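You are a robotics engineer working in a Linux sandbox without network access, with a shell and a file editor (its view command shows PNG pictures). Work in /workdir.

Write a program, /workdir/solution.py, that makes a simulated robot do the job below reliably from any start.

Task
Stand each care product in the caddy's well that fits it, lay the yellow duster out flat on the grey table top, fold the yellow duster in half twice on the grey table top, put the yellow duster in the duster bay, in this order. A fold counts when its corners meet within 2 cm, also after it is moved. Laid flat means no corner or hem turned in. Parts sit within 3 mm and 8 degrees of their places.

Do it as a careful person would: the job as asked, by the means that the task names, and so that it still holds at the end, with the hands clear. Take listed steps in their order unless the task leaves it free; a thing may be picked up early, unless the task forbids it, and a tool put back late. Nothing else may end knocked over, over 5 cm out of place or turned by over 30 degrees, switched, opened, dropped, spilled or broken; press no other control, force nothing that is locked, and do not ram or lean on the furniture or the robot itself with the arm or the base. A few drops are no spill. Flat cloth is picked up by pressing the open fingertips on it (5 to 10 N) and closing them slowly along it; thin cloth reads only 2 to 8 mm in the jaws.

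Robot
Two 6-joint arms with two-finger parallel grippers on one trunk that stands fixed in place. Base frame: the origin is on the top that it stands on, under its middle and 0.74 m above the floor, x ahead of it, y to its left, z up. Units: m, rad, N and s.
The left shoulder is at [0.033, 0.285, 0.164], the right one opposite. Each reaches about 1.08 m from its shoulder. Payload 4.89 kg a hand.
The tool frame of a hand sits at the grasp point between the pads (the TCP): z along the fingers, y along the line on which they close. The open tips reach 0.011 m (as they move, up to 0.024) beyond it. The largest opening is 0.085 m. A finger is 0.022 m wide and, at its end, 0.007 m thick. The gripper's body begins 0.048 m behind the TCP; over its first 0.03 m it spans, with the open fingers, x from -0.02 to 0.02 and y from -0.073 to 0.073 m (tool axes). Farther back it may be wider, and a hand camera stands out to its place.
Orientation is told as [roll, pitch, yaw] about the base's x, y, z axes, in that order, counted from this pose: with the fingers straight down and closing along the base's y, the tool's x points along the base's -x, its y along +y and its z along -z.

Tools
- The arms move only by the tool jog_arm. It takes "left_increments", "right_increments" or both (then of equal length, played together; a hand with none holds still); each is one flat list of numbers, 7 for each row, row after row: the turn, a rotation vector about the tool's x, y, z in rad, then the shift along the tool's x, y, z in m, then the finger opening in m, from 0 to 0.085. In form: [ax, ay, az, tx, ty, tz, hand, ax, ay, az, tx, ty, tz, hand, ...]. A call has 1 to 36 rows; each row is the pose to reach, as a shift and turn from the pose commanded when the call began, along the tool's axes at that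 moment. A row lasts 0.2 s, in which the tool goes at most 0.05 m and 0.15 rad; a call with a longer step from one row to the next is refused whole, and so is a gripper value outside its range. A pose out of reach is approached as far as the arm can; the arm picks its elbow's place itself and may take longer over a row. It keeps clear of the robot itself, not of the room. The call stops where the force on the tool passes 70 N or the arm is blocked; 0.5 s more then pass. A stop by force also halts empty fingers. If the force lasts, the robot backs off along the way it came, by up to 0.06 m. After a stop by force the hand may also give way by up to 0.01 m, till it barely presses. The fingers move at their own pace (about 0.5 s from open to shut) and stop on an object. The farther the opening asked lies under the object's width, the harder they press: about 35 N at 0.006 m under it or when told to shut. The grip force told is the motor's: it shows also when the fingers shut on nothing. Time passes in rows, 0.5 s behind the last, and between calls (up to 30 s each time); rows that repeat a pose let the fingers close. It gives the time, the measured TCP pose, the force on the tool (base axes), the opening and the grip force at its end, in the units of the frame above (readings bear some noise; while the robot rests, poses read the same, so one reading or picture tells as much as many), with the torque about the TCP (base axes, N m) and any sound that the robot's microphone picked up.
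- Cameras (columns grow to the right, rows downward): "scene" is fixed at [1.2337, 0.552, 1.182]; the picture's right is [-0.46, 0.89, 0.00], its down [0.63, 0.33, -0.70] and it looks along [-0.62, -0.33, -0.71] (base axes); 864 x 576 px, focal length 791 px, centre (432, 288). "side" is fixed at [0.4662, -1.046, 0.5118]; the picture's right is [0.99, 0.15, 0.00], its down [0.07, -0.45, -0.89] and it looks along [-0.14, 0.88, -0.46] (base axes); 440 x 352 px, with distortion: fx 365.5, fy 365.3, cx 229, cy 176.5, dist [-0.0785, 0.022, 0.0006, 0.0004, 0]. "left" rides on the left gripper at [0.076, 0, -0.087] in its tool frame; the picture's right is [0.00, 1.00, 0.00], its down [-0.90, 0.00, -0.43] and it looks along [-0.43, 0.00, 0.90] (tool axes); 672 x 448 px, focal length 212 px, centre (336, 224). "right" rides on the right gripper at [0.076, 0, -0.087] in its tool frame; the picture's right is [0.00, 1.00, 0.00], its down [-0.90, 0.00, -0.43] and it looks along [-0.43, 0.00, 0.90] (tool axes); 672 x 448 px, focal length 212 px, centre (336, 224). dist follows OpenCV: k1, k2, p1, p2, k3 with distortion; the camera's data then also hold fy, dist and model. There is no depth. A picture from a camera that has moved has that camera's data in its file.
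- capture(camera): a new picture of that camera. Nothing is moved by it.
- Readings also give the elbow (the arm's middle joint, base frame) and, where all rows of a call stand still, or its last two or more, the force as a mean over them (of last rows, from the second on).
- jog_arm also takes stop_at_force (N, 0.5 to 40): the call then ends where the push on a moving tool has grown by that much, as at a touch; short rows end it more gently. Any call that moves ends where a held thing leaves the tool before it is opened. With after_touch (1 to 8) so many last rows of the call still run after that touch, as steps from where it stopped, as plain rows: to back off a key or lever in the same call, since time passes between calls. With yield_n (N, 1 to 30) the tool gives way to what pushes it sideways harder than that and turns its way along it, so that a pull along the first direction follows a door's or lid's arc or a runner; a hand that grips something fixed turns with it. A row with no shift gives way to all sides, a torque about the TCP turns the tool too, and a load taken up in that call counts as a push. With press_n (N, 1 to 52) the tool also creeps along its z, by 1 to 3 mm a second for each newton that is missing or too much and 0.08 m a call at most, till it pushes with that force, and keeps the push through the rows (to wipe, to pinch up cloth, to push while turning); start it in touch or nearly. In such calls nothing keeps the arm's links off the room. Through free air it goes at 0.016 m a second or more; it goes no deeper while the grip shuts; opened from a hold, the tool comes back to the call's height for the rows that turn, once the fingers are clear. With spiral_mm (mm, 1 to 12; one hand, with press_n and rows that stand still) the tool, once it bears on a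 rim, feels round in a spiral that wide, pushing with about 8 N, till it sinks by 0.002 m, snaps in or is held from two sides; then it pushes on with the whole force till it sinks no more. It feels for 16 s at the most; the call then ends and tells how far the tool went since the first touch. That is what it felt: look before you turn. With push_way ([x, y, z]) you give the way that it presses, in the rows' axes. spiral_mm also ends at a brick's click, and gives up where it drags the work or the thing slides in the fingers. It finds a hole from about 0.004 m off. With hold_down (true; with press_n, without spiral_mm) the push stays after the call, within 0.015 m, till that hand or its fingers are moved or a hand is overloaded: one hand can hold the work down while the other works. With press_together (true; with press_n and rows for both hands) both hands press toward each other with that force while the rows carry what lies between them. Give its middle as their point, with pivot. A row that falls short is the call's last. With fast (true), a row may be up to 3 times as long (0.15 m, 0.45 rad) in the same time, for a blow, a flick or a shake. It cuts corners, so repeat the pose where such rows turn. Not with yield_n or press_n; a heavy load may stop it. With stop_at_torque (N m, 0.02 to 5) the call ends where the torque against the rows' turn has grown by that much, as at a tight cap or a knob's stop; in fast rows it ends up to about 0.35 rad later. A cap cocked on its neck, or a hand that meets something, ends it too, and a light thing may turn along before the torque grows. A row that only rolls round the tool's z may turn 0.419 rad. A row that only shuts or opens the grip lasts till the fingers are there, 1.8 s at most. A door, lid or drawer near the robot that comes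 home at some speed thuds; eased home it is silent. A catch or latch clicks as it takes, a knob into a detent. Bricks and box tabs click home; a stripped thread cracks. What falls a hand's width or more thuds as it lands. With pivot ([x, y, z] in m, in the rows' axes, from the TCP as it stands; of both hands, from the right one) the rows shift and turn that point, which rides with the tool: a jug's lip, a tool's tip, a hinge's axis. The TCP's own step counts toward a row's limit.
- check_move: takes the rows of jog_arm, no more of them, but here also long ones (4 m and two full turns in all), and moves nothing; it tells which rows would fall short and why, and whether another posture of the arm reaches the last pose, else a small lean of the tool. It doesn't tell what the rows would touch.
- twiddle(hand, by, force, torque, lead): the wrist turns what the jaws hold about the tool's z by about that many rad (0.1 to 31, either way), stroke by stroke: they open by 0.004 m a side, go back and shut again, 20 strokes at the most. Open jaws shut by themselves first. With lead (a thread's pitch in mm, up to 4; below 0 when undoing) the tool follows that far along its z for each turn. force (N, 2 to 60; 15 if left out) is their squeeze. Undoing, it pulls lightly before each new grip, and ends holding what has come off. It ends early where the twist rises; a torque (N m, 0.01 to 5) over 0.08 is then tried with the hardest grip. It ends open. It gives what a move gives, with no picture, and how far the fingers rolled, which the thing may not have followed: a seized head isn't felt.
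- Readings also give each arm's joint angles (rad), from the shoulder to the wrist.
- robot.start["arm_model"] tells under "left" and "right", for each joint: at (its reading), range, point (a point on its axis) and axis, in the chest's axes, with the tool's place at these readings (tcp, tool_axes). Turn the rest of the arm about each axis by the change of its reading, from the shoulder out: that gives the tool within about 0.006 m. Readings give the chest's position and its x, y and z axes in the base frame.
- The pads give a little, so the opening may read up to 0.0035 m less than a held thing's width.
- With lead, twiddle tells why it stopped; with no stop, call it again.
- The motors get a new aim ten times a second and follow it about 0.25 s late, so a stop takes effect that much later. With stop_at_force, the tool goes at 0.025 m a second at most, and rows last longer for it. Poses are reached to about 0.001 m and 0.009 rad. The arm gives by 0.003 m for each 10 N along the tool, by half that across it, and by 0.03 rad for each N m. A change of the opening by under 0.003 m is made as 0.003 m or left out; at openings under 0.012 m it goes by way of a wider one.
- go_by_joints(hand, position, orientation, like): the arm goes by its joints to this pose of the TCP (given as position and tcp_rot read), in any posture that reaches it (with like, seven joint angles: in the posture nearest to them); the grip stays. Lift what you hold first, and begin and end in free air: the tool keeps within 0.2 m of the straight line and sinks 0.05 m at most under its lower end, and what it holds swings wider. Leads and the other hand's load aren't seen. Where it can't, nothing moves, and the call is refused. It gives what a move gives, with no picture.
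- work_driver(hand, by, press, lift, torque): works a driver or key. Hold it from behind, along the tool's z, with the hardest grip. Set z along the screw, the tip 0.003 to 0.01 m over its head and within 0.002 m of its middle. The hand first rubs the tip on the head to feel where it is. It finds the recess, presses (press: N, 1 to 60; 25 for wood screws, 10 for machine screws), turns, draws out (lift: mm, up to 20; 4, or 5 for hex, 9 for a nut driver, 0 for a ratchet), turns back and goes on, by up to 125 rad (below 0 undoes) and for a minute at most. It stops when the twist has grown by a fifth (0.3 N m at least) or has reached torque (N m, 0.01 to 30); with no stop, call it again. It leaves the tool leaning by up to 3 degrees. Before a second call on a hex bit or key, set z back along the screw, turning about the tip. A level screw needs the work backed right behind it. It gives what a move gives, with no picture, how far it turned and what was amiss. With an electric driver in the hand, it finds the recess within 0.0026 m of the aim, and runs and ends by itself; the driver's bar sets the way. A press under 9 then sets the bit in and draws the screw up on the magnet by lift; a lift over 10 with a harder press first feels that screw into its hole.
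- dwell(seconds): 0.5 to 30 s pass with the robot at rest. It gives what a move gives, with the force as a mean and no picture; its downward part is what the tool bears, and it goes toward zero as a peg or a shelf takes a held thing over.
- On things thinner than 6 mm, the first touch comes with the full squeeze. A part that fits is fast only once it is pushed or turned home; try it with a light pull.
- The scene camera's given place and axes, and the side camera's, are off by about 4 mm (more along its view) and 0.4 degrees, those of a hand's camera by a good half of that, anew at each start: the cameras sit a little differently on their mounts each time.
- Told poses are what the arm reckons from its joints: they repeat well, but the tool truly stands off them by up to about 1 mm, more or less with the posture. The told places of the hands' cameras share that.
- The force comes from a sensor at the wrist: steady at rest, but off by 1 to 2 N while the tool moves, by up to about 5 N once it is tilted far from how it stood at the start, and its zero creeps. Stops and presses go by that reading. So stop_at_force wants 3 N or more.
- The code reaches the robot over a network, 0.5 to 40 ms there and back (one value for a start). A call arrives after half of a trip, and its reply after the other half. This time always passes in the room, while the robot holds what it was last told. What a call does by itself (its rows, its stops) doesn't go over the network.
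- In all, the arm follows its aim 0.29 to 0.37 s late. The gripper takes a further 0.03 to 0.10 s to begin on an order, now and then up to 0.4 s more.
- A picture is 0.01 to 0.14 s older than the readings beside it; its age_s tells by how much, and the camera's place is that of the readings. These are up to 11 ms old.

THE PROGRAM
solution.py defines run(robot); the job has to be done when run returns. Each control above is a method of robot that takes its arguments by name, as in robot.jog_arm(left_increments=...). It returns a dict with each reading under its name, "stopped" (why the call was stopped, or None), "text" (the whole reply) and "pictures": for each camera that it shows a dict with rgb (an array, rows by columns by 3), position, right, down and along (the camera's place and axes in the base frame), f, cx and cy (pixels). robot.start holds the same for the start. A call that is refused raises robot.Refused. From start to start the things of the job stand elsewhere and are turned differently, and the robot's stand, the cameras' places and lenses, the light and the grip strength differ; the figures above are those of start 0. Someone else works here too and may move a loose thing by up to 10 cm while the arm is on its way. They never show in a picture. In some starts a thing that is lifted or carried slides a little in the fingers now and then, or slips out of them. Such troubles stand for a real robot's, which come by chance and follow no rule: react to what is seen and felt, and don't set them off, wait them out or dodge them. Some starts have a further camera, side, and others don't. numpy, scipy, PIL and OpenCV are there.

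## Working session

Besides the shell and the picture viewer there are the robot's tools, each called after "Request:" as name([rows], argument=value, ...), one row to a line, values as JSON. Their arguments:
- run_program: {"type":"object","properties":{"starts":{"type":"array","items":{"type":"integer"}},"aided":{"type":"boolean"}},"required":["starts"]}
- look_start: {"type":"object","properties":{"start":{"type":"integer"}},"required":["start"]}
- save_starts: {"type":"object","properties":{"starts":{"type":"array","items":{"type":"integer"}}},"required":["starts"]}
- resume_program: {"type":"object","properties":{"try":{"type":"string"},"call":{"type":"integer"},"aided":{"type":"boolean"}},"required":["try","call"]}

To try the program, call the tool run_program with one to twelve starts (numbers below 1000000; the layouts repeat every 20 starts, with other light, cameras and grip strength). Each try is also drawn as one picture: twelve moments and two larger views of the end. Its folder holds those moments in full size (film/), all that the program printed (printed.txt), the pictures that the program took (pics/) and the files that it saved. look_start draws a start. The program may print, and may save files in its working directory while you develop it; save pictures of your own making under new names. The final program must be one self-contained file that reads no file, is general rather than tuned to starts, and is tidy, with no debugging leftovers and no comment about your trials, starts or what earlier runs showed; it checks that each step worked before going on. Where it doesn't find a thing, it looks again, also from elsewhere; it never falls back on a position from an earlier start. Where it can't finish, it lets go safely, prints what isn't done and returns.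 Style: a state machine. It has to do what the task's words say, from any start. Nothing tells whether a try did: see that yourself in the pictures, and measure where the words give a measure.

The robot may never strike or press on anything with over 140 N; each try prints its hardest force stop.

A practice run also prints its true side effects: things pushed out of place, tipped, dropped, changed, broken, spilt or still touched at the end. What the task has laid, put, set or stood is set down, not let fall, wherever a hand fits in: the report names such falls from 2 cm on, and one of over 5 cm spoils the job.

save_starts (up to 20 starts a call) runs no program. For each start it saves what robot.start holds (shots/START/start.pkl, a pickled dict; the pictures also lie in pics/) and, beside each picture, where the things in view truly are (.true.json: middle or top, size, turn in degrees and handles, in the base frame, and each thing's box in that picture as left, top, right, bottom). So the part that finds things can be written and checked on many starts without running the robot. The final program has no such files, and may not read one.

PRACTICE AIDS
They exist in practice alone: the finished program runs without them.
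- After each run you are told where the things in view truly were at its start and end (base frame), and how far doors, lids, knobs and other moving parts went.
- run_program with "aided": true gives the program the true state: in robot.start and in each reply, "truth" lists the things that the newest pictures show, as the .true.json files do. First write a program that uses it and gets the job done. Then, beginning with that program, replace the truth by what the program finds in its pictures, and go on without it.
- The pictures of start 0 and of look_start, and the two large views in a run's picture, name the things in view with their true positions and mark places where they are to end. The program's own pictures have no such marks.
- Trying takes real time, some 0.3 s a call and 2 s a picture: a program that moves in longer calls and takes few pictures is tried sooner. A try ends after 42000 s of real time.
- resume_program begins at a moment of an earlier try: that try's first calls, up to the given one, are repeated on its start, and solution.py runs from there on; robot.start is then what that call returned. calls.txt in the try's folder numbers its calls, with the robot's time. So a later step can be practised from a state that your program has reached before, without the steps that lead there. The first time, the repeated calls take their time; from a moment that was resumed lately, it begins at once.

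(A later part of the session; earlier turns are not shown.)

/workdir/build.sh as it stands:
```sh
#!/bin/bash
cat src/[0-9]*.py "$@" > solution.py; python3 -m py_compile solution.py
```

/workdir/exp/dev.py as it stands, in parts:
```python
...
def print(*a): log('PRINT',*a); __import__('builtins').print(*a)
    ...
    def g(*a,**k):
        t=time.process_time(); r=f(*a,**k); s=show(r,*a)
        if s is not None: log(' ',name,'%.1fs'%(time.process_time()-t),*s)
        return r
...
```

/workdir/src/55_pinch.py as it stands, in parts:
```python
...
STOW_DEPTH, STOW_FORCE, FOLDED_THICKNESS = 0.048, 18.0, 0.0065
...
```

```bash
cd /workdir && cat exp/dev.py exp/res.py exp/x8.py exp/out.sh; cat exp/queue.txt
```

```text
# ======== development wrapper
import pickle, os, re, traceback
LOGF=open('log.txt','a'); TRUTH={}; D=dict(n=0,state='start',tag='',t=0.0,calls=0)
START=int((re.findall(r'start(\d+)',os.getcwd()) or [0])[-1])
def fmt(x):
    if isinstance(x,(np.ndarray,float,np.floating)): return str(np.round(x,4).tolist())
    if isinstance(x,Product): return '%s@%s y%.2f t%.2f'%(x.kind.name,fmt(x.origin),x.yaw,x.tilt)
    if isinstance(x,Kind): return x.name
    if isinstance(x,(list,tuple)): return '['+', '.join(map(fmt,x))+']'
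    return str(x)
def log(*a): LOGF.write('[%.1f c%d] '%(D['t'],D['calls'])+' '.join(map(fmt,a))+'\n'); LOGF.flush()
def print(*a): log('PRINT',*a); __import__('builtins').print(*a)
NAMES={'beeswax tin':'beeswax tin','paint pot':'touch-up paint pot','filler stick':'wax filler stick','scratch pen':'scratch pen','glue bottle':'glue bottle','oil bottle':'oak oil bottle','wax brush':'wax brush'}
_call=Hands.call
def call(H,name,**a):
    r=_call(H,name,**a); D['t']=H.reading['time']; D['calls']+=1
    for t in r.get('truth') or []: TRUTH[t['name']]=t
    if name=='capture':
        cam=a['camera']; p=dict(r['pictures'][cam]); D['n']+=1; tag=(D['state']+('_'+D['tag'] if D['tag'] else '')).replace(' ','_')
        arms=joined(*(whole(H.arm[h].body(H.pose(h),min(max(H.width(h),0),OPEN))) for h in HANDS))
        p.update(cam=cam,tag=tag,truth=dict(TRUTH),poses={h:H.pose(h) for h in HANDS},widths={h:H.width(h) for h in HANDS},time=D['t'],arms=arms,mount=JOB.scene.mounts.get(cam),marks=None)
        p['png']=cv2.imencode('.png',p.pop('rgb')[:,:,::-1])[1]
        pickle.dump(p,open('cap_%03d_%s.pkl'%(D['n'],tag),'wb')); log('  cap',D['n'],cam,tag)
    elif name=='jog_arm':
        hs=[h for h in HANDS if h+'_increments' in a]; o={k:v for k,v in a.items() if 'increments' not in k}
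        log('  jog',len(a[hs[0]+'_increments'])//7,o or '',r['stopped'] or '',*[x for h in hs for x in (h[0],H.pose(h),'w',float(H.width(h)),'F',np.round(H.reading[h+'_wrist_force'],1))])
    return r
Hands.call=call
def snap(cam,tag):
    D['tag']=tag; JOB.hands.call('capture',camera=cam); D['tag']=''
def traced_fn(owner,name,show):
    f=getattr(owner,name) if owner else globals()[name]
    def g(*a,**k):
        t=time.process_time(); r=f(*a,**k); s=show(r,*a)
        if s is not None: log(' ',name,'%.1fs'%(time.process_time()-t),*s)
        return r
    setattr(owner,name,g) if owner else globals().__setitem__(name,g)
def truth_of(kind):
    t=TRUTH.get(NAMES[kind.name]); return t and (t['centre'],t['foot_top_z'],t['tilt'])
traced_fn(Scene,'note',lambda r,s,p:(p,'true',truth_of(p.kind)))
traced_fn(Scene,'forget',lambda r,s,k:None)
traced_fn(Scene,'find',lambda r,s,*a:(a[1:],'missing',s.missing))
traced_fn(Scene,'refit_caddy',lambda r,s,*a:(r,s.caddy.origin,s.caddy.yaw))
traced_fn(None,'calibrate',lambda r,*a:(r[0].origin,r[1]*1000,r[2]))
traced_fn(None,'find_table',lambda r,*a:(r,))
traced_fn(None,'fit_held',lambda r,*a:(r[0],r[1],'true',truth_of(r[1].kind)))
traced_fn(None,'plan_transfer',lambda r,*a:(a[1].kind,r and (r.cost,r.hand,r.lean,r.pick,r.place)))
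traced_fn(ProductSteps,'locate',lambda r,s,p,*a:(p,'->',r))
traced_fn(Scene,'review',lambda r,s,*a:('missing',s.missing) if s.missing else None)
traced_fn(None,'best_plan',lambda r,*a:(r and [(h,p.place,p.inward,p.lean,q[2],q[-1]) for h,(p,q) in r.items()],))
traced_fn(DusterSteps,'changed',lambda r,*a:(float(r),))
traced_fn(DusterSteps,'draw_taut',lambda r,s:(list(r.values()),) if len(r)>1 else None)
traced_fn(DusterSteps,'lies_flat',lambda r,*a:(r,))
def show_outline(o,*a):
    d=TRUTH.get('yellow duster',{})
    if not o: return (None,)
    c=np.array(d.get('own_corners',np.zeros((4,3))))
    return ('area %.3f cut %.2f'%(o.area/SIDE**2,o.cut),'sides',(o.sides*1000).round(),'dent',round(o.dent*1000),'corners',[(k.place.round(3),round(math.degrees(k.angle))) for k in o.corners],'TRUE',d.get('lies_open'),d.get('top_z'),c,'pairs',(np.sort(norm(c[:,None]-c)[np.triu_indices(4,1)])*1000).round())
traced_fn(DusterSteps,'find',show_outline)
traced_fn(DusterSteps,'next_to_unfold',lambda r,s,*a:(r.name,[float(h[0]) for h in s.hems()[:3]]))
_fw=DusterSteps.folded_well
def folded_well(s,o):
    r=_fw(s,o); c=np.array(TRUTH['yellow duster']['own_corners']); d=np.sort(norm(c[:,None]-c)[np.triu_indices(4,1)]); gap=d[1] if s.folds==1 else d[-1]
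    log('FOLDED?',s.folds,r,'gap',round(gap*1000),(c-c.mean(0))*1000); return gap<.03
if os.path.exists('/workdir/exp/TRUST_TRUTH'): DusterSteps.folded_well=folded_well
_step=Job.step
def step(job,state):
    D['state']=state.name.lower(); log('STATE',state.name)
    try: return _step(job,state)
    except Exception:
        log('CRASH',traceback.format_exc()); D['crashes']=D.get('crashes',0)+1
        if D['crashes']>3: return State.FINISH
        return State.RECOVER_PRODUCT if state in job.product_steps else State.RECOVER_DUSTER
Job.step=step
def corners(): return np.array(TRUTH['yellow duster']['own_corners'])
def report(s,tag,c0=None):
    c=corners(); d=np.sort(norm(c[:,None]-c)[np.triu_indices(4,1)])
    log('RESULT',D['state'],s.folds,tag,'w',[round(s.hands.width(h)*1000,1) for h in s.plan or ()],'gap',round(1000*(d[1] if s.folds==0 else d[-1])),((c-(c.mean(0)*[1,1,0] if c0 is None else c0))*1000).round().astype(int).tolist())
_lay=DusterSteps.lay; _sweep=DusterSteps.sweep
def sweep(s):
    c0=corners(); _sweep(s)
    if D['state'] in ('fold','stow') and s.folds:
        for h in s.plan: snap(h,'pinched')
        report(s,'pinched',c0)
def lay(s,lacking):
    if D['state'] in ('fold','stow'): snap('scene','hanging'); report(s,'hanging')
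    _lay(s,lacking)
    if D['state'] in ('fold','stow'):
        for h in s.plan: snap(h,'laid')
        report(s,'laid')
DusterSteps.lay=lay; DusterSteps.sweep=sweep
def run(robot):
    global JOB
    for t in robot.start.get('truth') or []: TRUTH[t['name']]=t
    JOB=Job(robot); JOB.run(); D['state']='end'; snap('scene','')
# resume harness: SRC names the run that tells caddy, table and mounts
import glob
class Wrapped:
    def __init__(s,robot):
        s.r=robot; s.Refused=robot.Refused; s.start=dict(robot.start)
        o=pickle.load(open('/workdir/shots/%d/start.pkl'%(START%20),'rb'))
        for key in o:
            if key not in s.start: s.start[key]=o[key]
    def __getattr__(s,n): return getattr(s.r,n)
def restore(robot,src,folds=0,crease=None,expected=None):
    global JOB
    JOB=Job(Wrapped(robot)); sc=JOB.scene; L=open('/workdir/runs/%s/log.txt'%src).read().splitlines()
    t=[l for l in L if ' find_table ' in l][-1]; sc.table=np.array(eval(t[t.index('[['):]))
    t=[l for l in L if 'refit_caddy' in l][-1].split('s ',1)[1].split(' ',1)[1]; sc.caddy=Caddy(np.array(eval(t[:t.index(']')+1])),float(t.split()[-1]))
    for f in sorted(glob.glob('/workdir/runs/%s/cap_*.pkl'%src))[20:60]:
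        c=pickle.load(open(f,'rb'))
        if c['cam'] in HANDS: sc.mounts[c['cam']]=c['mount']
    sc.seated=list(KINDS); d=JOB.duster; d.folds=folds; d.crease=None if crease is None else np.array(crease,float); d.expected=expected
    D['t']=JOB.hands.reading['time']; log('RESTORED',sc.caddy.origin,sc.caddy.yaw,sc.table,sc.mounts)
    return JOB
def go_on(state,until=99):
    for _ in range(until):
        if state is State.FINISH: break
        state=JOB.step(state)
    return state
def side(tag):
    for cam in ('scene','side'):
        try: snap(cam,tag)
        except Trouble: D['tag']=''
def variant():
    q=open('/workdir/exp/queue.txt').read().split('\n'); open('/workdir/exp/queue.txt','w').write('\n'.join(q[1:])); log('VARIANT',q[0]); return eval('dict(%s)'%q[0])
def closeups(tag,views):
    H=JOB.hands; c=corners().mean(0); mid=np.array(TRUTH['yellow duster']['centre'][:2]); out0=unit(c[:2]-mid); things=JOB.scene.things()
    for twist,away,high,pitch in views:
        out=turned(out0,twist)
        for hand in HANDS:
            pose=make_pose([0,0,0],bearing(-out),pitch); pose[:3]=at_height(c[:2]+away*out,high)-tool_axes(pose)@CAMERA; pose=H.arm[hand].unwound(pose)
            g=H.gap(hand,pose[None],OPEN,things,H.parked[OTHER[hand]])[0]; log('closeup',hand,pose,g)
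            if g>0:
                try: H.arrange({hand:pose},things); D['tag']=tag; JOB.scene.see(hand); D['tag']=''; break
                except Trouble as t: log('trouble',t)
    H.rise(.14)
def stows(self, point, inward):
    toward=np.sign((corners().mean(0)[:2]-point)@across(inward))*across(inward); off=V.get('off',0)
    pinch = Pinch(point + STOW_DEPTH * inward+off*toward, inward, STOW_DEPTH + 0.008, step=FOLDED_THICKNESS, force=STOW_FORCE)
    heading = self.caddy.axes[:2, 1]
    end = self.caddy.to_base((*BAY_MIDDLE, 0))[:2] + (SIDE / 4 - 0.02) * heading+V.get('keep',1)*off*np.sign(toward@across(inward))*across(-heading)
    way = trailing_way(pinch.place, -inward, heading, end, WALL_TOP + V.get('high',0.025), BAY_FLOOR + 0.003)
    for bow in (0.45, 0.3, 0.0):
        way[-2:, 4] = 0.5 * bow, bow
        yield 10 * (0.45 - bow), with_way([pinch], way)
def lay(s,lacking):
    (h,(p,poses)),=s.plan.items(); report(s,'lifted')
    s.hands.go({h:poses[LIFTED:LIFTED+5]},.028); report(s,'way')
    rows=traced(list(poses[LIFTED+4:]),.012)[1:]
    for k in range(0,len(rows),5):
        s.hands.go({h:rows[k:k+5]}); snap('side','way'); report(s,'y%.3f z%.3f'%tuple(s.hands.aim[h][1:3]))
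def stroke(length,force,back=.025,inside=.02):
    H=JOB.hands; s=JOB.duster; k=corners(); c=k[np.argmax(k[:,2])][:2]; hd=JOB.scene.caddy.axes[:2,1]
    w=np.sign((np.array(TRUTH['yellow duster']['centre'][:2])-c)@across(hd))*across(hd)
    p=c+back*hd+inside*w; pose=H.arm['left'].unwound(make_pose([*p,TIP+BAY_FLOOR+.012],bearing(hd)+math.pi/2*V.get('sy',1)))
    H.arrange({'left':moved(pose,(0,0,.05))},JOB.scene.things(),{'left':0.0}); H.go({'left':pose}); c0=corners(); s.plan={}
    H.play({'left':[pose]*V.get('wait',4)+[moved(pose,-hd*length*t) for t in (.25,.5,.75,1,1)]},press_n=force); report(s,'stroked',c0)
    H.rise(.08); report(s,'risen',c0); report(s,'now'); s.plan=None
def run(robot):
    global V
    V=variant(); globals().update({k:v for k,v in V.items() if k.isupper()})
    Workspace.stows=stows; DusterSteps.lay=lay
    restore(robot,'016_start4',V.get('folds',2),V.get('side',(1,0)),np.array([.37,0.])); s=JOB.duster
    if s.folds==1:
        f=Workspace.folds
        def folds(self,ends,heading,bow):
            for cost,ps in f(self,ends,heading,bow):
                b=min(ps,key=lambda p:p.place[0]); 
                if (b.way[-1,1]>np.mean([p.way[-1,1] for p in ps]))==V.get('hems_left',True): yield cost,ps
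        Workspace.folds=folds; JOB.step(State.INSPECT); JOB.step(State.FOLD); s.crease=np.array(V['side'],float)
    st=JOB.step(State.INSPECT)
    st=JOB.step(State.STOW); JOB.step(st)
    if V.get('look'): closeups('bay',[(0,.07,.10,-.45),(-.78,.08,.10,-.45),(.78,.08,.10,-.45)])
    if 0: stroke(*V['stroke']); JOB.step(State.INSPECT)
for r in "$@"; do echo == $r; grep -h -E "VARIANT|RESULT|FOLDED|trouble|CRASH|PRINT" runs/${r}_start*/log.txt | cut -c1-220; ls runs/${r}_start* | grep cap_ | tr '\n' ' ' | sed 's/cap_//g;s/.pkl//g'; echo; done; python3 exp/t_stow.py "$@"; date
```

```bash
cd /workdir && cat > exp/queue.txt <<'E'
STOW_DEPTH=.022,STOW_FORCE=10,FOLDED_THICKNESS=.005
STOW_DEPTH=.028,STOW_FORCE=12,FOLDED_THICKNESS=.005,high=.015
E
./build.sh exp/dev.py exp/res.py exp/x8.py; cat exp/t_stow.py; cat exp/x10.py
```

```text
import glob,pickle,numpy as np,sys
np.set_printoptions(linewidth=200,suppress=True)
for r in sorted(g for a in sys.argv[1:] for g in glob.glob(f'/workdir/runs/{a}_start*')):
    fs=sorted(glob.glob(r+'/cap_*.pkl'))
    for i,f in enumerate(fs):
        if not f.endswith('_stow.pkl'): continue
        j=next((j for j in range(i,len(fs)) if 'inspect' in fs[j]),None)
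        if j is None or j-i<3: continue
        out=[]
        for q in (i-1,j):
            c=pickle.load(open(fs[q],'rb')); d=c['truth']['yellow duster']; k=np.array(d['own_corners']); 
            if q==i-1: order=np.argsort(k[:,2]); 
            v=np.array(d['centre'][:2])-k[:,:2].mean(0)
            if q==i-1:
                p=pickle.load(open(fs[j-1],'rb')); s=pickle.load(open(f,'rb')); h=s['cam']; u=s['poses'][h][:2]-np.array(d['centre'][:2]); u/=np.linalg.norm(u); w=p['widths'][h]
            else: u=np.array([0,1.])
            n=np.array([-u[1],u[0]]); n*=np.sign(n@v); k=k[order]; k[:,:2]-=k[:,:2].mean(0)
            out.append('along %s side %s z %s gap %2.0f'%((k[:,:2]@u*1000).round().astype(int),(k[:,:2]@n*1000).round().astype(int),(k[:,2]*1000).astype(int),1000*np.linalg.norm(k[:,None]-k,axis=-1).max()))
        print(r[14:].ljust(12),'w %.1f'%(w*1000),' -> '.join(out))
def rel(tag,s):
    k=corners(); u=V.get('u',np.array([1.,0])); o=ORDER; a=(k[o,:2]@u); b=k[o,:2]@across(u); a=a-a[1:3].mean(); b=b-b.mean()
    log('RESULT',tag,'w',[round(s.hands.width(h)*1000,1) for h in s.plan or ()],'along',(a*1000).round(),'side',(b*1000).round(),'z',(k[o,2]*1000).round())
def stows(self, point, inward):
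    toward=np.sign((corners().mean(0)[:2]-point)@across(inward)); off=V.get('off',0)
    way_in=turned(inward,toward*V.get('skew',0))
    pinch = Pinch(point+off*toward*across(inward) + STOW_DEPTH * way_in, way_in, STOW_DEPTH + V.get('front',0.008), step=FOLDED_THICKNESS, force=STOW_FORCE)
    h=V.get('h',.06); b=V.get('bow',0)
    yield 0, with_way([pinch], [[*pinch.place-d*inward,z,0,w] for d,z,w in ((0.003,.02,b/2),(.015,min(h,.04),b),(.03,h,b),(.06,h,b),(.10,h,b))])
def lay(s,lacking):
    (h,(p,poses)),=s.plan.items(); rel('lifted',s); s.hands.go({h:poses[LIFTED:]},.028); snap('side','way'); rel('dragged',s); raise SystemExit
def sweep(s):
    rel('before',s); _sweep(s); snap('left','pinched'); rel('pinched',s)
def run(robot):
    global V,ORDER
    V=variant(); globals().update({k:v for k,v in V.items() if k.isupper()})
    Workspace.stows=stows; DusterSteps.lay=lay; DusterSteps.sweep=sweep
    restore(robot,'016_start4',2,(1,0),np.array([.37,0.])); s=JOB.duster
    JOB.step(State.INSPECT); ORDER=np.argsort(corners()[:,2])
    try: JOB.step(State.STOW)
    except SystemExit: pass
```

Request:
resume_program(try="031_start4", call=268, aided=true)

```text
start 4: the program ran to its end; ended at 506 s after 27 calls; force stops 0; side effects: none; picture: runs/051_start4/film.png
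truly, at the start (base frame, m): oak oil bottle middle [0.12, -0.176, 0.053], turned -69.0 degrees; touch-up paint pot middle [0.313, -0.306, 0.03], turned 118.0 degrees; wax brush middle [0.2, -0.114, 0.053], turned 82.0 degrees; scratch pen middle [0.252, -0.201, 0.038], turned 115.0 degrees; beeswax tin middle [0.453, -0.138, 0.022], turned -169.0 degrees; glue bottle middle [0.37, -0.071, 0.044], turned 171.0 degrees; wax filler stick middle [0.487, -0.249, 0.03], turned 126.0 degrees; yellow duster middle [0.343, 0.08, 0.019], its own corners [[0.348, -0.016, 0.001], [0.301, 0.112, 0.004], [0.386, 0.199, 0.001], [0.392, 0.011, 0.001]], 28% lying open; grey table top top [0.25, 0.1, 0.0], turned 90.0 degrees; duster bay top [0.442, 0.43, 0.006], turned 90.0 degrees; oak caddy middle [0.385, 0.43, 0.017], turned 90.0 degrees
truly, at the end (base frame, m): oak oil bottle middle [0.251, 0.35, 0.059], turned -68.0 degrees; touch-up paint pot middle [0.254, 0.507, 0.036], turned 88.0 degrees; wax brush middle [0.243, 0.404, 0.059], turned 172.0 degrees; scratch pen middle [0.243, 0.449, 0.044], turned 85.0 degrees; beeswax tin middle [0.301, 0.43, 0.028], turned -168.0 degrees; glue bottle middle [0.311, 0.356, 0.05], turned 169.0 degrees; wax filler stick middle [0.312, 0.504, 0.036], turned 90.0 degrees; yellow duster middle [0.439, 0.414, 0.011], its own corners [[0.514, 0.327, 0.017], [0.511, 0.337, 0.011], [0.516, 0.339, 0.007], [0.517, 0.343, 0.013]], 27% lying open; grey table top top [0.25, 0.1, 0.0], turned 90.0 degrees; duster bay top [0.442, 0.43, 0.006], turned 90.0 degrees; oak caddy middle [0.385, 0.43, 0.017], turned 90.0 degrees
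```

Request:
resume_program(try="031_start4", call=268, aided=true)

```text
start 4: the program ran to its end; ended at 508 s after 27 calls; force stops 0; side effects: none; picture: runs/052_start4/film.png
truly, at the start (base frame, m): oak oil bottle middle [0.12, -0.176, 0.053], turned -69.0 degrees; touch-up paint pot middle [0.313, -0.306, 0.03], turned 118.0 degrees; wax brush middle [0.2, -0.114, 0.053], turned 82.0 degrees; scratch pen middle [0.252, -0.201, 0.038], turned 115.0 degrees; beeswax tin middle [0.453, -0.138, 0.022], turned -169.0 degrees; glue bottle middle [0.37, -0.071, 0.044], turned 171.0 degrees; wax filler stick middle [0.487, -0.249, 0.03], turned 126.0 degrees; yellow duster middle [0.343, 0.08, 0.019], its own corners [[0.348, -0.016, 0.001], [0.301, 0.112, 0.004], [0.386, 0.199, 0.001], [0.392, 0.011, 0.001]], 28% lying open; grey table top top [0.25, 0.1, 0.0], turned 90.0 degrees; duster bay top [0.442, 0.43, 0.006], turned 90.0 degrees; oak caddy middle [0.385, 0.43, 0.017], turned 90.0 degrees
truly, at the end (base frame, m): oak oil bottle middle [0.251, 0.35, 0.059], turned -68.0 degrees; touch-up paint pot middle [0.254, 0.507, 0.036], turned 88.0 degrees; wax brush middle [0.243, 0.404, 0.059], turned 172.0 degrees; scratch pen middle [0.243, 0.449, 0.044], turned 85.0 degrees; beeswax tin middle [0.301, 0.43, 0.028], turned -168.0 degrees; glue bottle middle [0.311, 0.356, 0.05], turned 169.0 degrees; wax filler stick middle [0.312, 0.504, 0.036], turned 90.0 degrees; yellow duster middle [0.44, 0.414, 0.011], its own corners [[0.516, 0.328, 0.009], [0.513, 0.339, 0.008], [0.518, 0.342, 0.007], [0.519, 0.345, 0.012]], 26% lying open; grey table top top [0.25, 0.1, 0.0], turned 90.0 degrees; duster bay top [0.442, 0.43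, 0.006], turned 90.0 degrees; oak caddy middle [0.385, 0.43, 0.017], turned 90.0 degrees
```

```bash
cd /workdir && bash exp/out.sh 051 052
```

```text
== 051
[0.0 c0] VARIANT STOW_DEPTH=.022,STOW_FORCE=10,FOLDED_THICKNESS=.005
[475.2 c2] FOLDED? 2 True gap 9 [[-3.5, -2.0, 0.25], [-0.5, 5.0, -0.75], [5.5, -2.0, -1.75], [-1.5, -1.0, 2.25]]
[484.3 c7] RESULT stow 2 pinched w [2.0] gap 9 [[-1, 0, 0], [0, 0, 0], [-1, 0, 0], [6, 1, 0]]
[486.6 c8] RESULT stow 2 lifted w [2.0] gap 11 [[-6, -3, 3], [-3, 4, 2], [5, -2, 1], [2, 0, 5]]
[489.9 c9] RESULT stow 2 way w [2.0] gap 12 [[1, -7, 3], [-5, -1, 2], [2, 5, 1], [0, 2, 5]]
[491.6 c11] RESULT stow 2 y0.188 z0.084 w [2.0] gap 12 [[2, -7, 3], [-5, -2, 2], [2, 5, 1], [1, 3, 5]]
[493.3 c13] RESULT stow 2 y0.247 z0.084 w [2.0] gap 11 [[2, -6, 3], [-5, -2, 2], [2, 5, 1], [0, 2, 5]]
[495.1 c15] RESULT stow 2 y0.305 z0.084 w [2.0] gap 11 [[2, -6, 3], [-4, -2, 2], [3, 5, 1], [1, 3, 5]]
[496.8 c17] RESULT stow 2 y0.358 z0.084 w [2.0] gap 11 [[1, -7, 3], [-5, -2, 2], [2, 5, 1], [1, 4, 5]]
[498.5 c19] RESULT stow 2 y0.411 z0.080 w [2.0] gap 15 [[1, -9, 1], [-4, 1, 2], [2, 6, 2], [3, 2, 11]]
[500.2 c21] RESULT stow 2 y0.464 z0.054 w [2.0] gap 22 [[0, -7, 46], [-4, 3, 33], [1, 3, 26], [2, 2, 38]]
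[501.5 c23] RESULT stow 2 y0.496 z0.038 w [2.0] gap 18 [[0, -10, 17], [-3, 0, 11], [2, 3, 7], [3, 7, 13]]
[506.1 c27] FOLDED? 2 False gap 17 [[-0.5, -9.5, 5.0], [-3.5, 0.5, -1.0], [1.5, 2.5, -5.0], [2.5, 6.5, 1.0]]
001_inspect 002_stow 003_stow_pinched 004_stow_way 005_stow_way 006_stow_way 007_stow_way 008_stow_way 009_stow_way 010_stow_way 011_inspect 
== 052
[0.0 c0] VARIANT STOW_DEPTH=.028,STOW_FORCE=12,FOLDED_THICKNESS=.005,high=.015
[475.2 c2] FOLDED? 2 True gap 9 [[-3.5, -2.0, 0.25], [-0.5, 5.0, -0.75], [5.5, -2.0, -1.75], [-1.5, -1.0, 2.25]]
[485.6 c7] RESULT stow 2 pinched w [2.0] gap 10 [[-3, -1, 0], [-2, -1, 0], [-2, -1, 0], [1, -1, 0]]
[488.0 c8] RESULT stow 2 lifted w [2.0] gap 10 [[-5, -3, 3], [-3, 4, 2], [6, -2, 1], [2, 0, 5]]
[491.3 c9] RESULT stow 2 way w [2.0] gap 11 [[2, -6, 3], [-5, -1, 2], [3, 5, 1], [1, 1, 5]]
[493.0 c11] RESULT stow 2 y0.188 z0.074 w [2.0] gap 11 [[2, -5, 3], [-5, -2, 2], [2, 6, 1], [0, 2, 5]]
[494.7 c13] RESULT stow 2 y0.247 z0.074 w [2.0] gap 11 [[3, -5, 3], [-5, -2, 2], [2, 6, 1], [1, 2, 5]]
[496.4 c15] RESULT stow 2 y0.305 z0.074 w [2.0] gap 10 [[2, -5, 3], [-5, -1, 2], [2, 5, 1], [0, 1, 5]]
[498.1 c17] RESULT stow 2 y0.358 z0.074 w [2.0] gap 12 [[2, -7, 2], [-5, -3, 2], [2, 4, 1], [3, 5, 5]]
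[499.8 c19] RESULT stow 2 y0.411 z0.071 w [2.0] gap 17 [[0, -10, 1], [-5, 1, 1], [1, 6, 1], [3, 4, 12]]
[501.6 c21] RESULT stow 2 y0.464 z0.050 w [2.0] gap 22 [[0, -6, 46], [-3, 2, 32], [2, 2, 26], [2, 2, 37]]
[502.9 c23] RESULT stow 2 y0.496 z0.038 w [2.0] gap 18 [[0, -11, 9], [-3, 1, 8], [2, 4, 7], [3, 6, 12]]
[507.6 c27] FOLDED? 2 False gap 18 [[-0.5, -10.5, -0.0], [-3.5, 0.5, -1.0], [1.5, 3.5, -2.0], [2.5, 6.5, 3.0]]
001_inspect 002_stow 003_stow_pinched 004_stow_way 005_stow_way 006_stow_way 007_stow_way 008_stow_way 009_stow_way 010_stow_way 011_inspect 
051_start4   w 2.0 along [ 5  0 -4 -2] side [-2  5 -2 -1] z [1 2 3 5] gap  9 -> along [  3   1 -10   7] side [-1  4  1 -2] z [ 7 11 17 13] gap 17
052_start4   w 2.0 along [ 5  0 -4 -2] side [-2  5 -2 -1] z [1 2 3 5] gap  9 -> along [  4   1 -11   6] side [-1  4  1 -2] z [ 7  8  9 12] gap 18
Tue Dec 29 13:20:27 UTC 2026
```

```bash
cd /workdir && python3 exp/t_stow.py 016 02{0,1,2,3,4,5,6,7,8,9} 03{0,1,2,3,4,5,6,7,8,9} 04{0,1,2,3,4,5,6}; grep -h VARIANT runs/0[234]*/log.txt | wc -l; for r in runs/0[345]*_start4; do echo $r $(grep -h VARIANT $r/log.txt | cut -d' ' -f4-); done; grep -h RESULT runs/04[7-9]*/log.txt runs/050*/log.txt
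```

```text
016_start10  w 3.6 along [10 -5 -5  0] side [-6  6  0  1] z [1 2 4 8] gap 20 -> along [ 8 -3 -4  0] side [-5  4  0  1] z [ 7  8 10 14] gap 14
016_start14  w 10.8 along [-12  10  -4   7] side [11 -6  4 -9] z [1 1 4 4] gap 27 -> along [-12   2  -7  18] side [ 10  -4   6 -11] z [24  7 19  7] gap 40
016_start16  w 4.9 along [ -6 -10  14   3] side [ 5  7 -4 -7] z [1 2 5 7] gap 27 -> along [-6 -8  4 10] side [  4   7  -1 -12] z [11 12 11  9] gap 26
016_start3   w 4.8 along [ 8 -5  5 -7] side [-4  3 -4  4] z [1 3 7 7] gap 18 -> along [ 3 -4  3 -3] side [-6  1  1  3] z [ 7 13 16 15] gap 13
016_start4   w 9.5 along [  8 -10   8  -6] side [-5  3 -2  5] z [ 1  1  4 15] gap 22 -> along [  4 -12   3   6] side [-4  2 -2  2] z [ 7 10 10 20] gap 21
016_start6   w 4.8 along [ 6 -3 -3 -1] side [-2  1 -1  3] z [ 1  9 11 12] gap 14 -> along [ 2 -1 -2  1] side [-5  2 -2  5] z [ 9 17 19 20] gap 15
016_start9   w 3.6 along [ 9 -7 -8  5] side [-6  1  1  5] z [ 1  7  9 18] gap 21 -> along [ 4 -7 -6  7] side [-10  -2   1  12] z [ 9 14 14 25] gap 27
023_start4   w 4.4 along [-4 10 -6  1] side [ 3 -5  4 -3] z [1 1 2 6] gap 18 -> along [-2  5 -3  1] side [ 0 -3  1  3] z [ 9  7 11 13] gap 10
030_start4   w 12.1 along [10 -4 -1 -5] side [-7  7 -4  4] z [1 3 4 6] gap 20 -> along [ 3 -3 -6  7] side [-6  6 -5  5] z [ 7 11 10 16] gap 17
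031_start4   w 4.1 along [ 5  0 -4 -2] side [-2  5 -2 -1] z [1 2 3 5] gap  9 -> along [-5 -5 -7 15] side [-2  2  1 -2] z [ 7 11 12 15] gap 22
033_start4   w 3.6 along [ 5  0 -4 -2] side [-2  5 -2 -1] z [1 2 3 5] gap  9 -> along [-4 -5 -4 14] side [ 1  5 -2 -5] z [ 7 10 10 14] gap 22
034_start4   w 9.5 along [ 5  0 -4 -2] side [-2  5 -2 -1] z [1 2 3 5] gap  9 -> along [-3 -5 -5 11] side [-1  3 -1 -1] z [ 7 10 11 14] gap 17
037_start4   w 9.2 along [ 5  0 -4 -2] side [-2  5 -2 -1] z [1 2 3 5] gap  9 -> along [ 68 -52 -61  44] side [-62  55  44 -37] z [17  1  1 38] gap 168
038_start4   w 10.0 along [ 5  0 -4 -2] side [-2  5 -2 -1] z [1 2 3 5] gap  9 -> along [  4  -8 -13  16] side [-2  5  0 -4] z [ 7  8  9 13] gap 30
039_start4   w 5.3 along [-2  5 -2 -1] side [ 6 -1 -3 -1] z [1 2 3 5] gap  9 -> along [-24   4   5  14] side [ 21   3 -12 -13] z [20 10  7 10] gap 52
040_start4   w 2.4 along [-2  5 -2 -1] side [ 5  0 -4 -2] z [1 2 3 5] gap  9 -> along [-43 -41  33  52] side [ 53  46 -47 -51] z [ 1  1 31 18] gap 143
041_start4   w 3.6 along [ 6 -2 -3 -1] side [ 0  5 -3 -1] z [1 2 3 5] gap  9 -> along [-4 -6 -4 14] side [-1  3 -3  2] z [ 7 10 10 13] gap 20
042_start4   w 9.2 along [ 5  0 -4 -2] side [-2  5 -2 -1] z [1 2 3 5] gap  9 -> along [-3 -5 -6 13] side [-2  4  0  0] z [ 7 10 11 15] gap 19
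043_start4   w 10.0 along [ 5  0 -4 -2] side [-2  5 -2 -1] z [1 2 3 5] gap  9 -> along [-3 -6 -8 16] side [-1  5  0 -3] z [ 7  9 10 14] gap 25
044_start4   w 10.0 along [-6  1  3  1] side [-2  5 -2 -1] z [1 2 3 5] gap  9 -> along [-97 -89  39 147] side [ -5  -3 -45  54] z [ 1  1 32  7] gap 251
045_start4   w 4.8 along [  7 -17  13  -3] side [  3 -18  39 -24] z [1 1 1 8] gap 66 -> along [ 40 -41  45 -43] side [ 21 -16  -1  -4] z [7 7 7 7] gap 89
28
runs/030_start4 FOLD_WAYS=(0,(((0,1),.6,0),))
runs/031_start4 FOLD_WAYS=(0,(((1,0),.9,0),))
runs/032_start4 par=.05
runs/033_start4 STOW_FORCE=18,FOLDED_THICKNESS=.0065
runs/034_start4 STOW_FORCE=18,FOLDED_THICKNESS=.0065,STOW_DEPTH=.048
runs/035_start4
runs/036_start4
runs/037_start4 look=1,tail=[(-.10,.19,0),(-.085,.15,0),(-.04,.115,0),(.02,.06,.2),(.058,.013,.45)]
runs/038_start4 tail=[(-.07,.125,0),(-.01,.12,0),(.03,.075,.2),(.058,.013,.45)]
runs/039_start4 side=(0,1)
runs/040_start4 side=(0,1),STOW_DEPTH=.034,STOW_FORCE=7,FOLDED_THICKNESS=.005
runs/041_start4 off=.025
runs/042_start4 look=1,stroke=(.012,3)
runs/043_start4 high=.05,stroke=(.012,6)
runs/044_start4 side=(-1,0)
runs/045_start4 folds=1,side=(0,1),FOLD_WAYS=(0,(((1,0),.9,0),))
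runs/046_start4 inch=[(.014,4)]
runs/047_start4 STOW_DEPTH=.022,STOW_FORCE=10,FOLDED_THICKNESS=.005
runs/048_start4 skew=.5
runs/049_start4 skew=-.5
runs/050_start4 bow=-.7,h=.05
runs/051_start4 STOW_DEPTH=.022,STOW_FORCE=10,FOLDED_THICKNESS=.005
runs/052_start4 STOW_DEPTH=.028,STOW_FORCE=12,FOLDED_THICKNESS=.005,high=.015
[479.0 c4] RESULT before w [30.4] along [8.0, 2.0, -2.0, 1.0] side [-2.0, 5.0, -2.0, -1.0] z [1.0, 2.0, 3.0, 5.0]
[483.3 c7] RESULT pinched w [2.0] along [7.0, 2.0, -2.0, 6.0] side [-2.0, 5.0, -2.0, -0.0] z [1.0, 2.0, 3.0, 5.0]
[485.0 c8] RESULT lifted w [2.0] along [8.0, 2.0, -2.0, 6.0] side [-3.0, 4.0, -2.0, 0.0] z [1.0, 2.0, 3.0, 5.0]
[486.5 c10] RESULT dragged w [2.0] along [8.0, 2.0, -2.0, 6.0] side [-3.0, 4.0, -2.0, 0.0] z [1.0, 2.0, 3.0, 5.0]
[478.2 c4] RESULT before w [55.9] along [8.0, 2.0, -2.0, 1.0] side [-2.0, 5.0, -2.0, -1.0] z [1.0, 2.0, 3.0, 5.0]
[482.8 c7] RESULT pinched w [3.6] along [8.0, 3.0, -3.0, 8.0] side [-3.0, 4.0, -2.0, 0.0] z [1.0, 2.0, 3.0, 6.0]
[484.5 c8] RESULT lifted w [3.2] along [8.0, 3.0, -3.0, 12.0] side [-3.0, 5.0, -3.0, 1.0] z [1.0, 2.0, 3.0, 6.0]
[486.0 c10] RESULT dragged w [3.2] along [9.0, 3.0, -2.0, 13.0] side [-2.0, 4.0, -3.0, 1.0] z [1.0, 2.0, 3.0, 6.0]
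[479.6 c4] RESULT before w [56.4] along [8.0, 2.0, -2.0, 1.0] side [-2.0, 5.0, -2.0, -1.0] z [1.0, 2.0, 3.0, 5.0]
[483.9 c7] RESULT pinched w [3.2] along [8.0, 2.0, -2.0, 8.0] side [-3.0, 4.0, -2.0, 0.0] z [1.0, 2.0, 3.0, 6.0]
[485.6 c8] RESULT lifted w [3.2] along [8.0, 3.0, -3.0, 9.0] side [-4.0, 4.0, -1.0, 0.0] z [1.0, 2.0, 3.0, 6.0]
[487.1 c10] RESULT dragged w [3.2] along [7.0, 3.0, -3.0, 9.0] side [-3.0, 5.0, -1.0, -1.0] z [1.0, 2.0, 3.0, 6.0]
[478.9 c4] RESULT before w [55.9] along [8.0, 2.0, -2.0, 1.0] side [-2.0, 5.0, -2.0, -1.0] z [1.0, 2.0, 3.0, 5.0]
[483.9 c7] RESULT pinched w [10.4] along [8.0, 2.0, -2.0, 6.0] side [-2.0, 5.0, -2.0, 1.0] z [1.0, 2.0, 3.0, 5.0]
[486.5 c8] RESULT lifted w [10.9] along [7.0, 2.0, -2.0, 9.0] side [-3.0, 4.0, -2.0, 1.0] z [1.0, 2.0, 3.0, 6.0]
[488.0 c10] RESULT dragged w [10.9] along [8.0, 2.0, -2.0, 9.0] side [-3.0, 4.0, -2.0, 1.0] z [1.0, 2.0, 3.0, 6.0]
```

```bash
cd /workdir && cat zs.py zq.py; python3 zs.py 4 0.6 051_4:4-10 ; ls v
```

```text
"""zs.py cols scale run:caps : fixed cameras, zoom on the duster"""
import sys,glob,tools,cv2,numpy as np,pickle
ims=[];lab=[];res=float(sys.argv[2])/1000
for spec in sys.argv[3:]:
    run,rng=spec.split(':'); ns=[n for r in rng.split(',') for n in range(int(r.split('-')[0]),int(r.split('-')[-1])+1)]
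    for n in ns:
      for f in glob.glob('runs/%s/cap_%03d_*.pkl'%(run.replace('_','_start'),n)):
        c=pickle.load(open(f,'rb')); im=cv2.imdecode(c['png'],1)[:,:,::-1].copy(); p=np.array(c['truth']['yellow duster']['centre'])
        depth=(p-c['position'])@c['along']; m=tools.proj(c,p); s=depth/c['f']/res
        A=np.array([[s,0,160-s*m[0]],[0,s,160-s*m[1]]]); ims.append(cv2.warpAffine(im,A,(320,300),flags=cv2.INTER_CUBIC)); lab.append('%s#%d %s'%(run,n,c['tag']))
tools.grid(ims,int(sys.argv[1]),'v/g.png',lab,1)
"""zq.py cols mmperpx size run:caps ... : zoom on the four true corners, plain and with stretched contrast"""
import sys,glob,tools,cv2,numpy as np,pickle
ims=[];lab=[];res=float(sys.argv[2])/1000;S=int(sys.argv[3])
for spec in sys.argv[4:]:
    run,rng=spec.split(':'); ns=[n for r in rng.split(',') for n in range(int(r.split('-')[0]),int(r.split('-')[-1])+1)]
    for n in ns:
      for f in glob.glob('runs/%s/cap_%03d_*.pkl'%(run.replace('_','_start'),n)):
        c=pickle.load(open(f,'rb')); im=cv2.imdecode(c['png'],1)[:,:,::-1].copy(); d=c['truth'].get('yellow duster'); P=np.array(d['own_corners']); p=P.mean(0)
        depth=(p-c['position'])@c['along']
        if depth<.02: continue
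        m=tools.proj(c,p); s=depth/c['f']/res
        if not(0<m[0]<im.shape[1] and 0<m[1]<im.shape[0]): continue
        A=np.array([[s,0,S/2-s*m[0]],[0,s,S/2-s*m[1]]]); im=cv2.warpAffine(im,A,(S,S),flags=cv2.INTER_CUBIC)
        g=im[...,:2].astype(float).mean(-1); y=(g-im[...,2])>.35*g; lo,hi=np.percentile(g[y],(8,99.5)) if y.sum()>50 else (0,255)
        e=np.repeat((np.clip((g-lo)/(hi-lo),0,1)*255).astype('u1')[...,None],3,-1).copy()
        for k in np.argsort(P[:,2]):
            q=A@[*tools.proj(c,P[k]),1]; cv2.circle(e,tuple(int(v) for v in q),2,[(255,0,0),(0,200,0),(0,80,255),(255,0,255)][list(np.argsort(P[:,2])).index(k)],-1)
        ims+=[im,e]; lab+=['%s#%d %s d%.0f'%(run,n,c['tag'][-7:],depth*1000),'gap %.0f'%(1000*np.linalg.norm(P[:,None]-P,axis=-1).max())]
tools.grid(ims,int(sys.argv[1]),'v/g.png',lab,1)
a.png
dusters.png
g.png
g2.png
h.png
scenes0.png
scenes1.png
scenes2.png
scenes3.png
scenes4.png
```

```bash
cd /workdir && python3 zs.py 4 0.8 051_4:4-10,11; python3 - <<'E'
import cv2
a=cv2.imread('/workdir/v/g.png'); print(a.shape)
E
```

```text
(600, 1280, 3)
```

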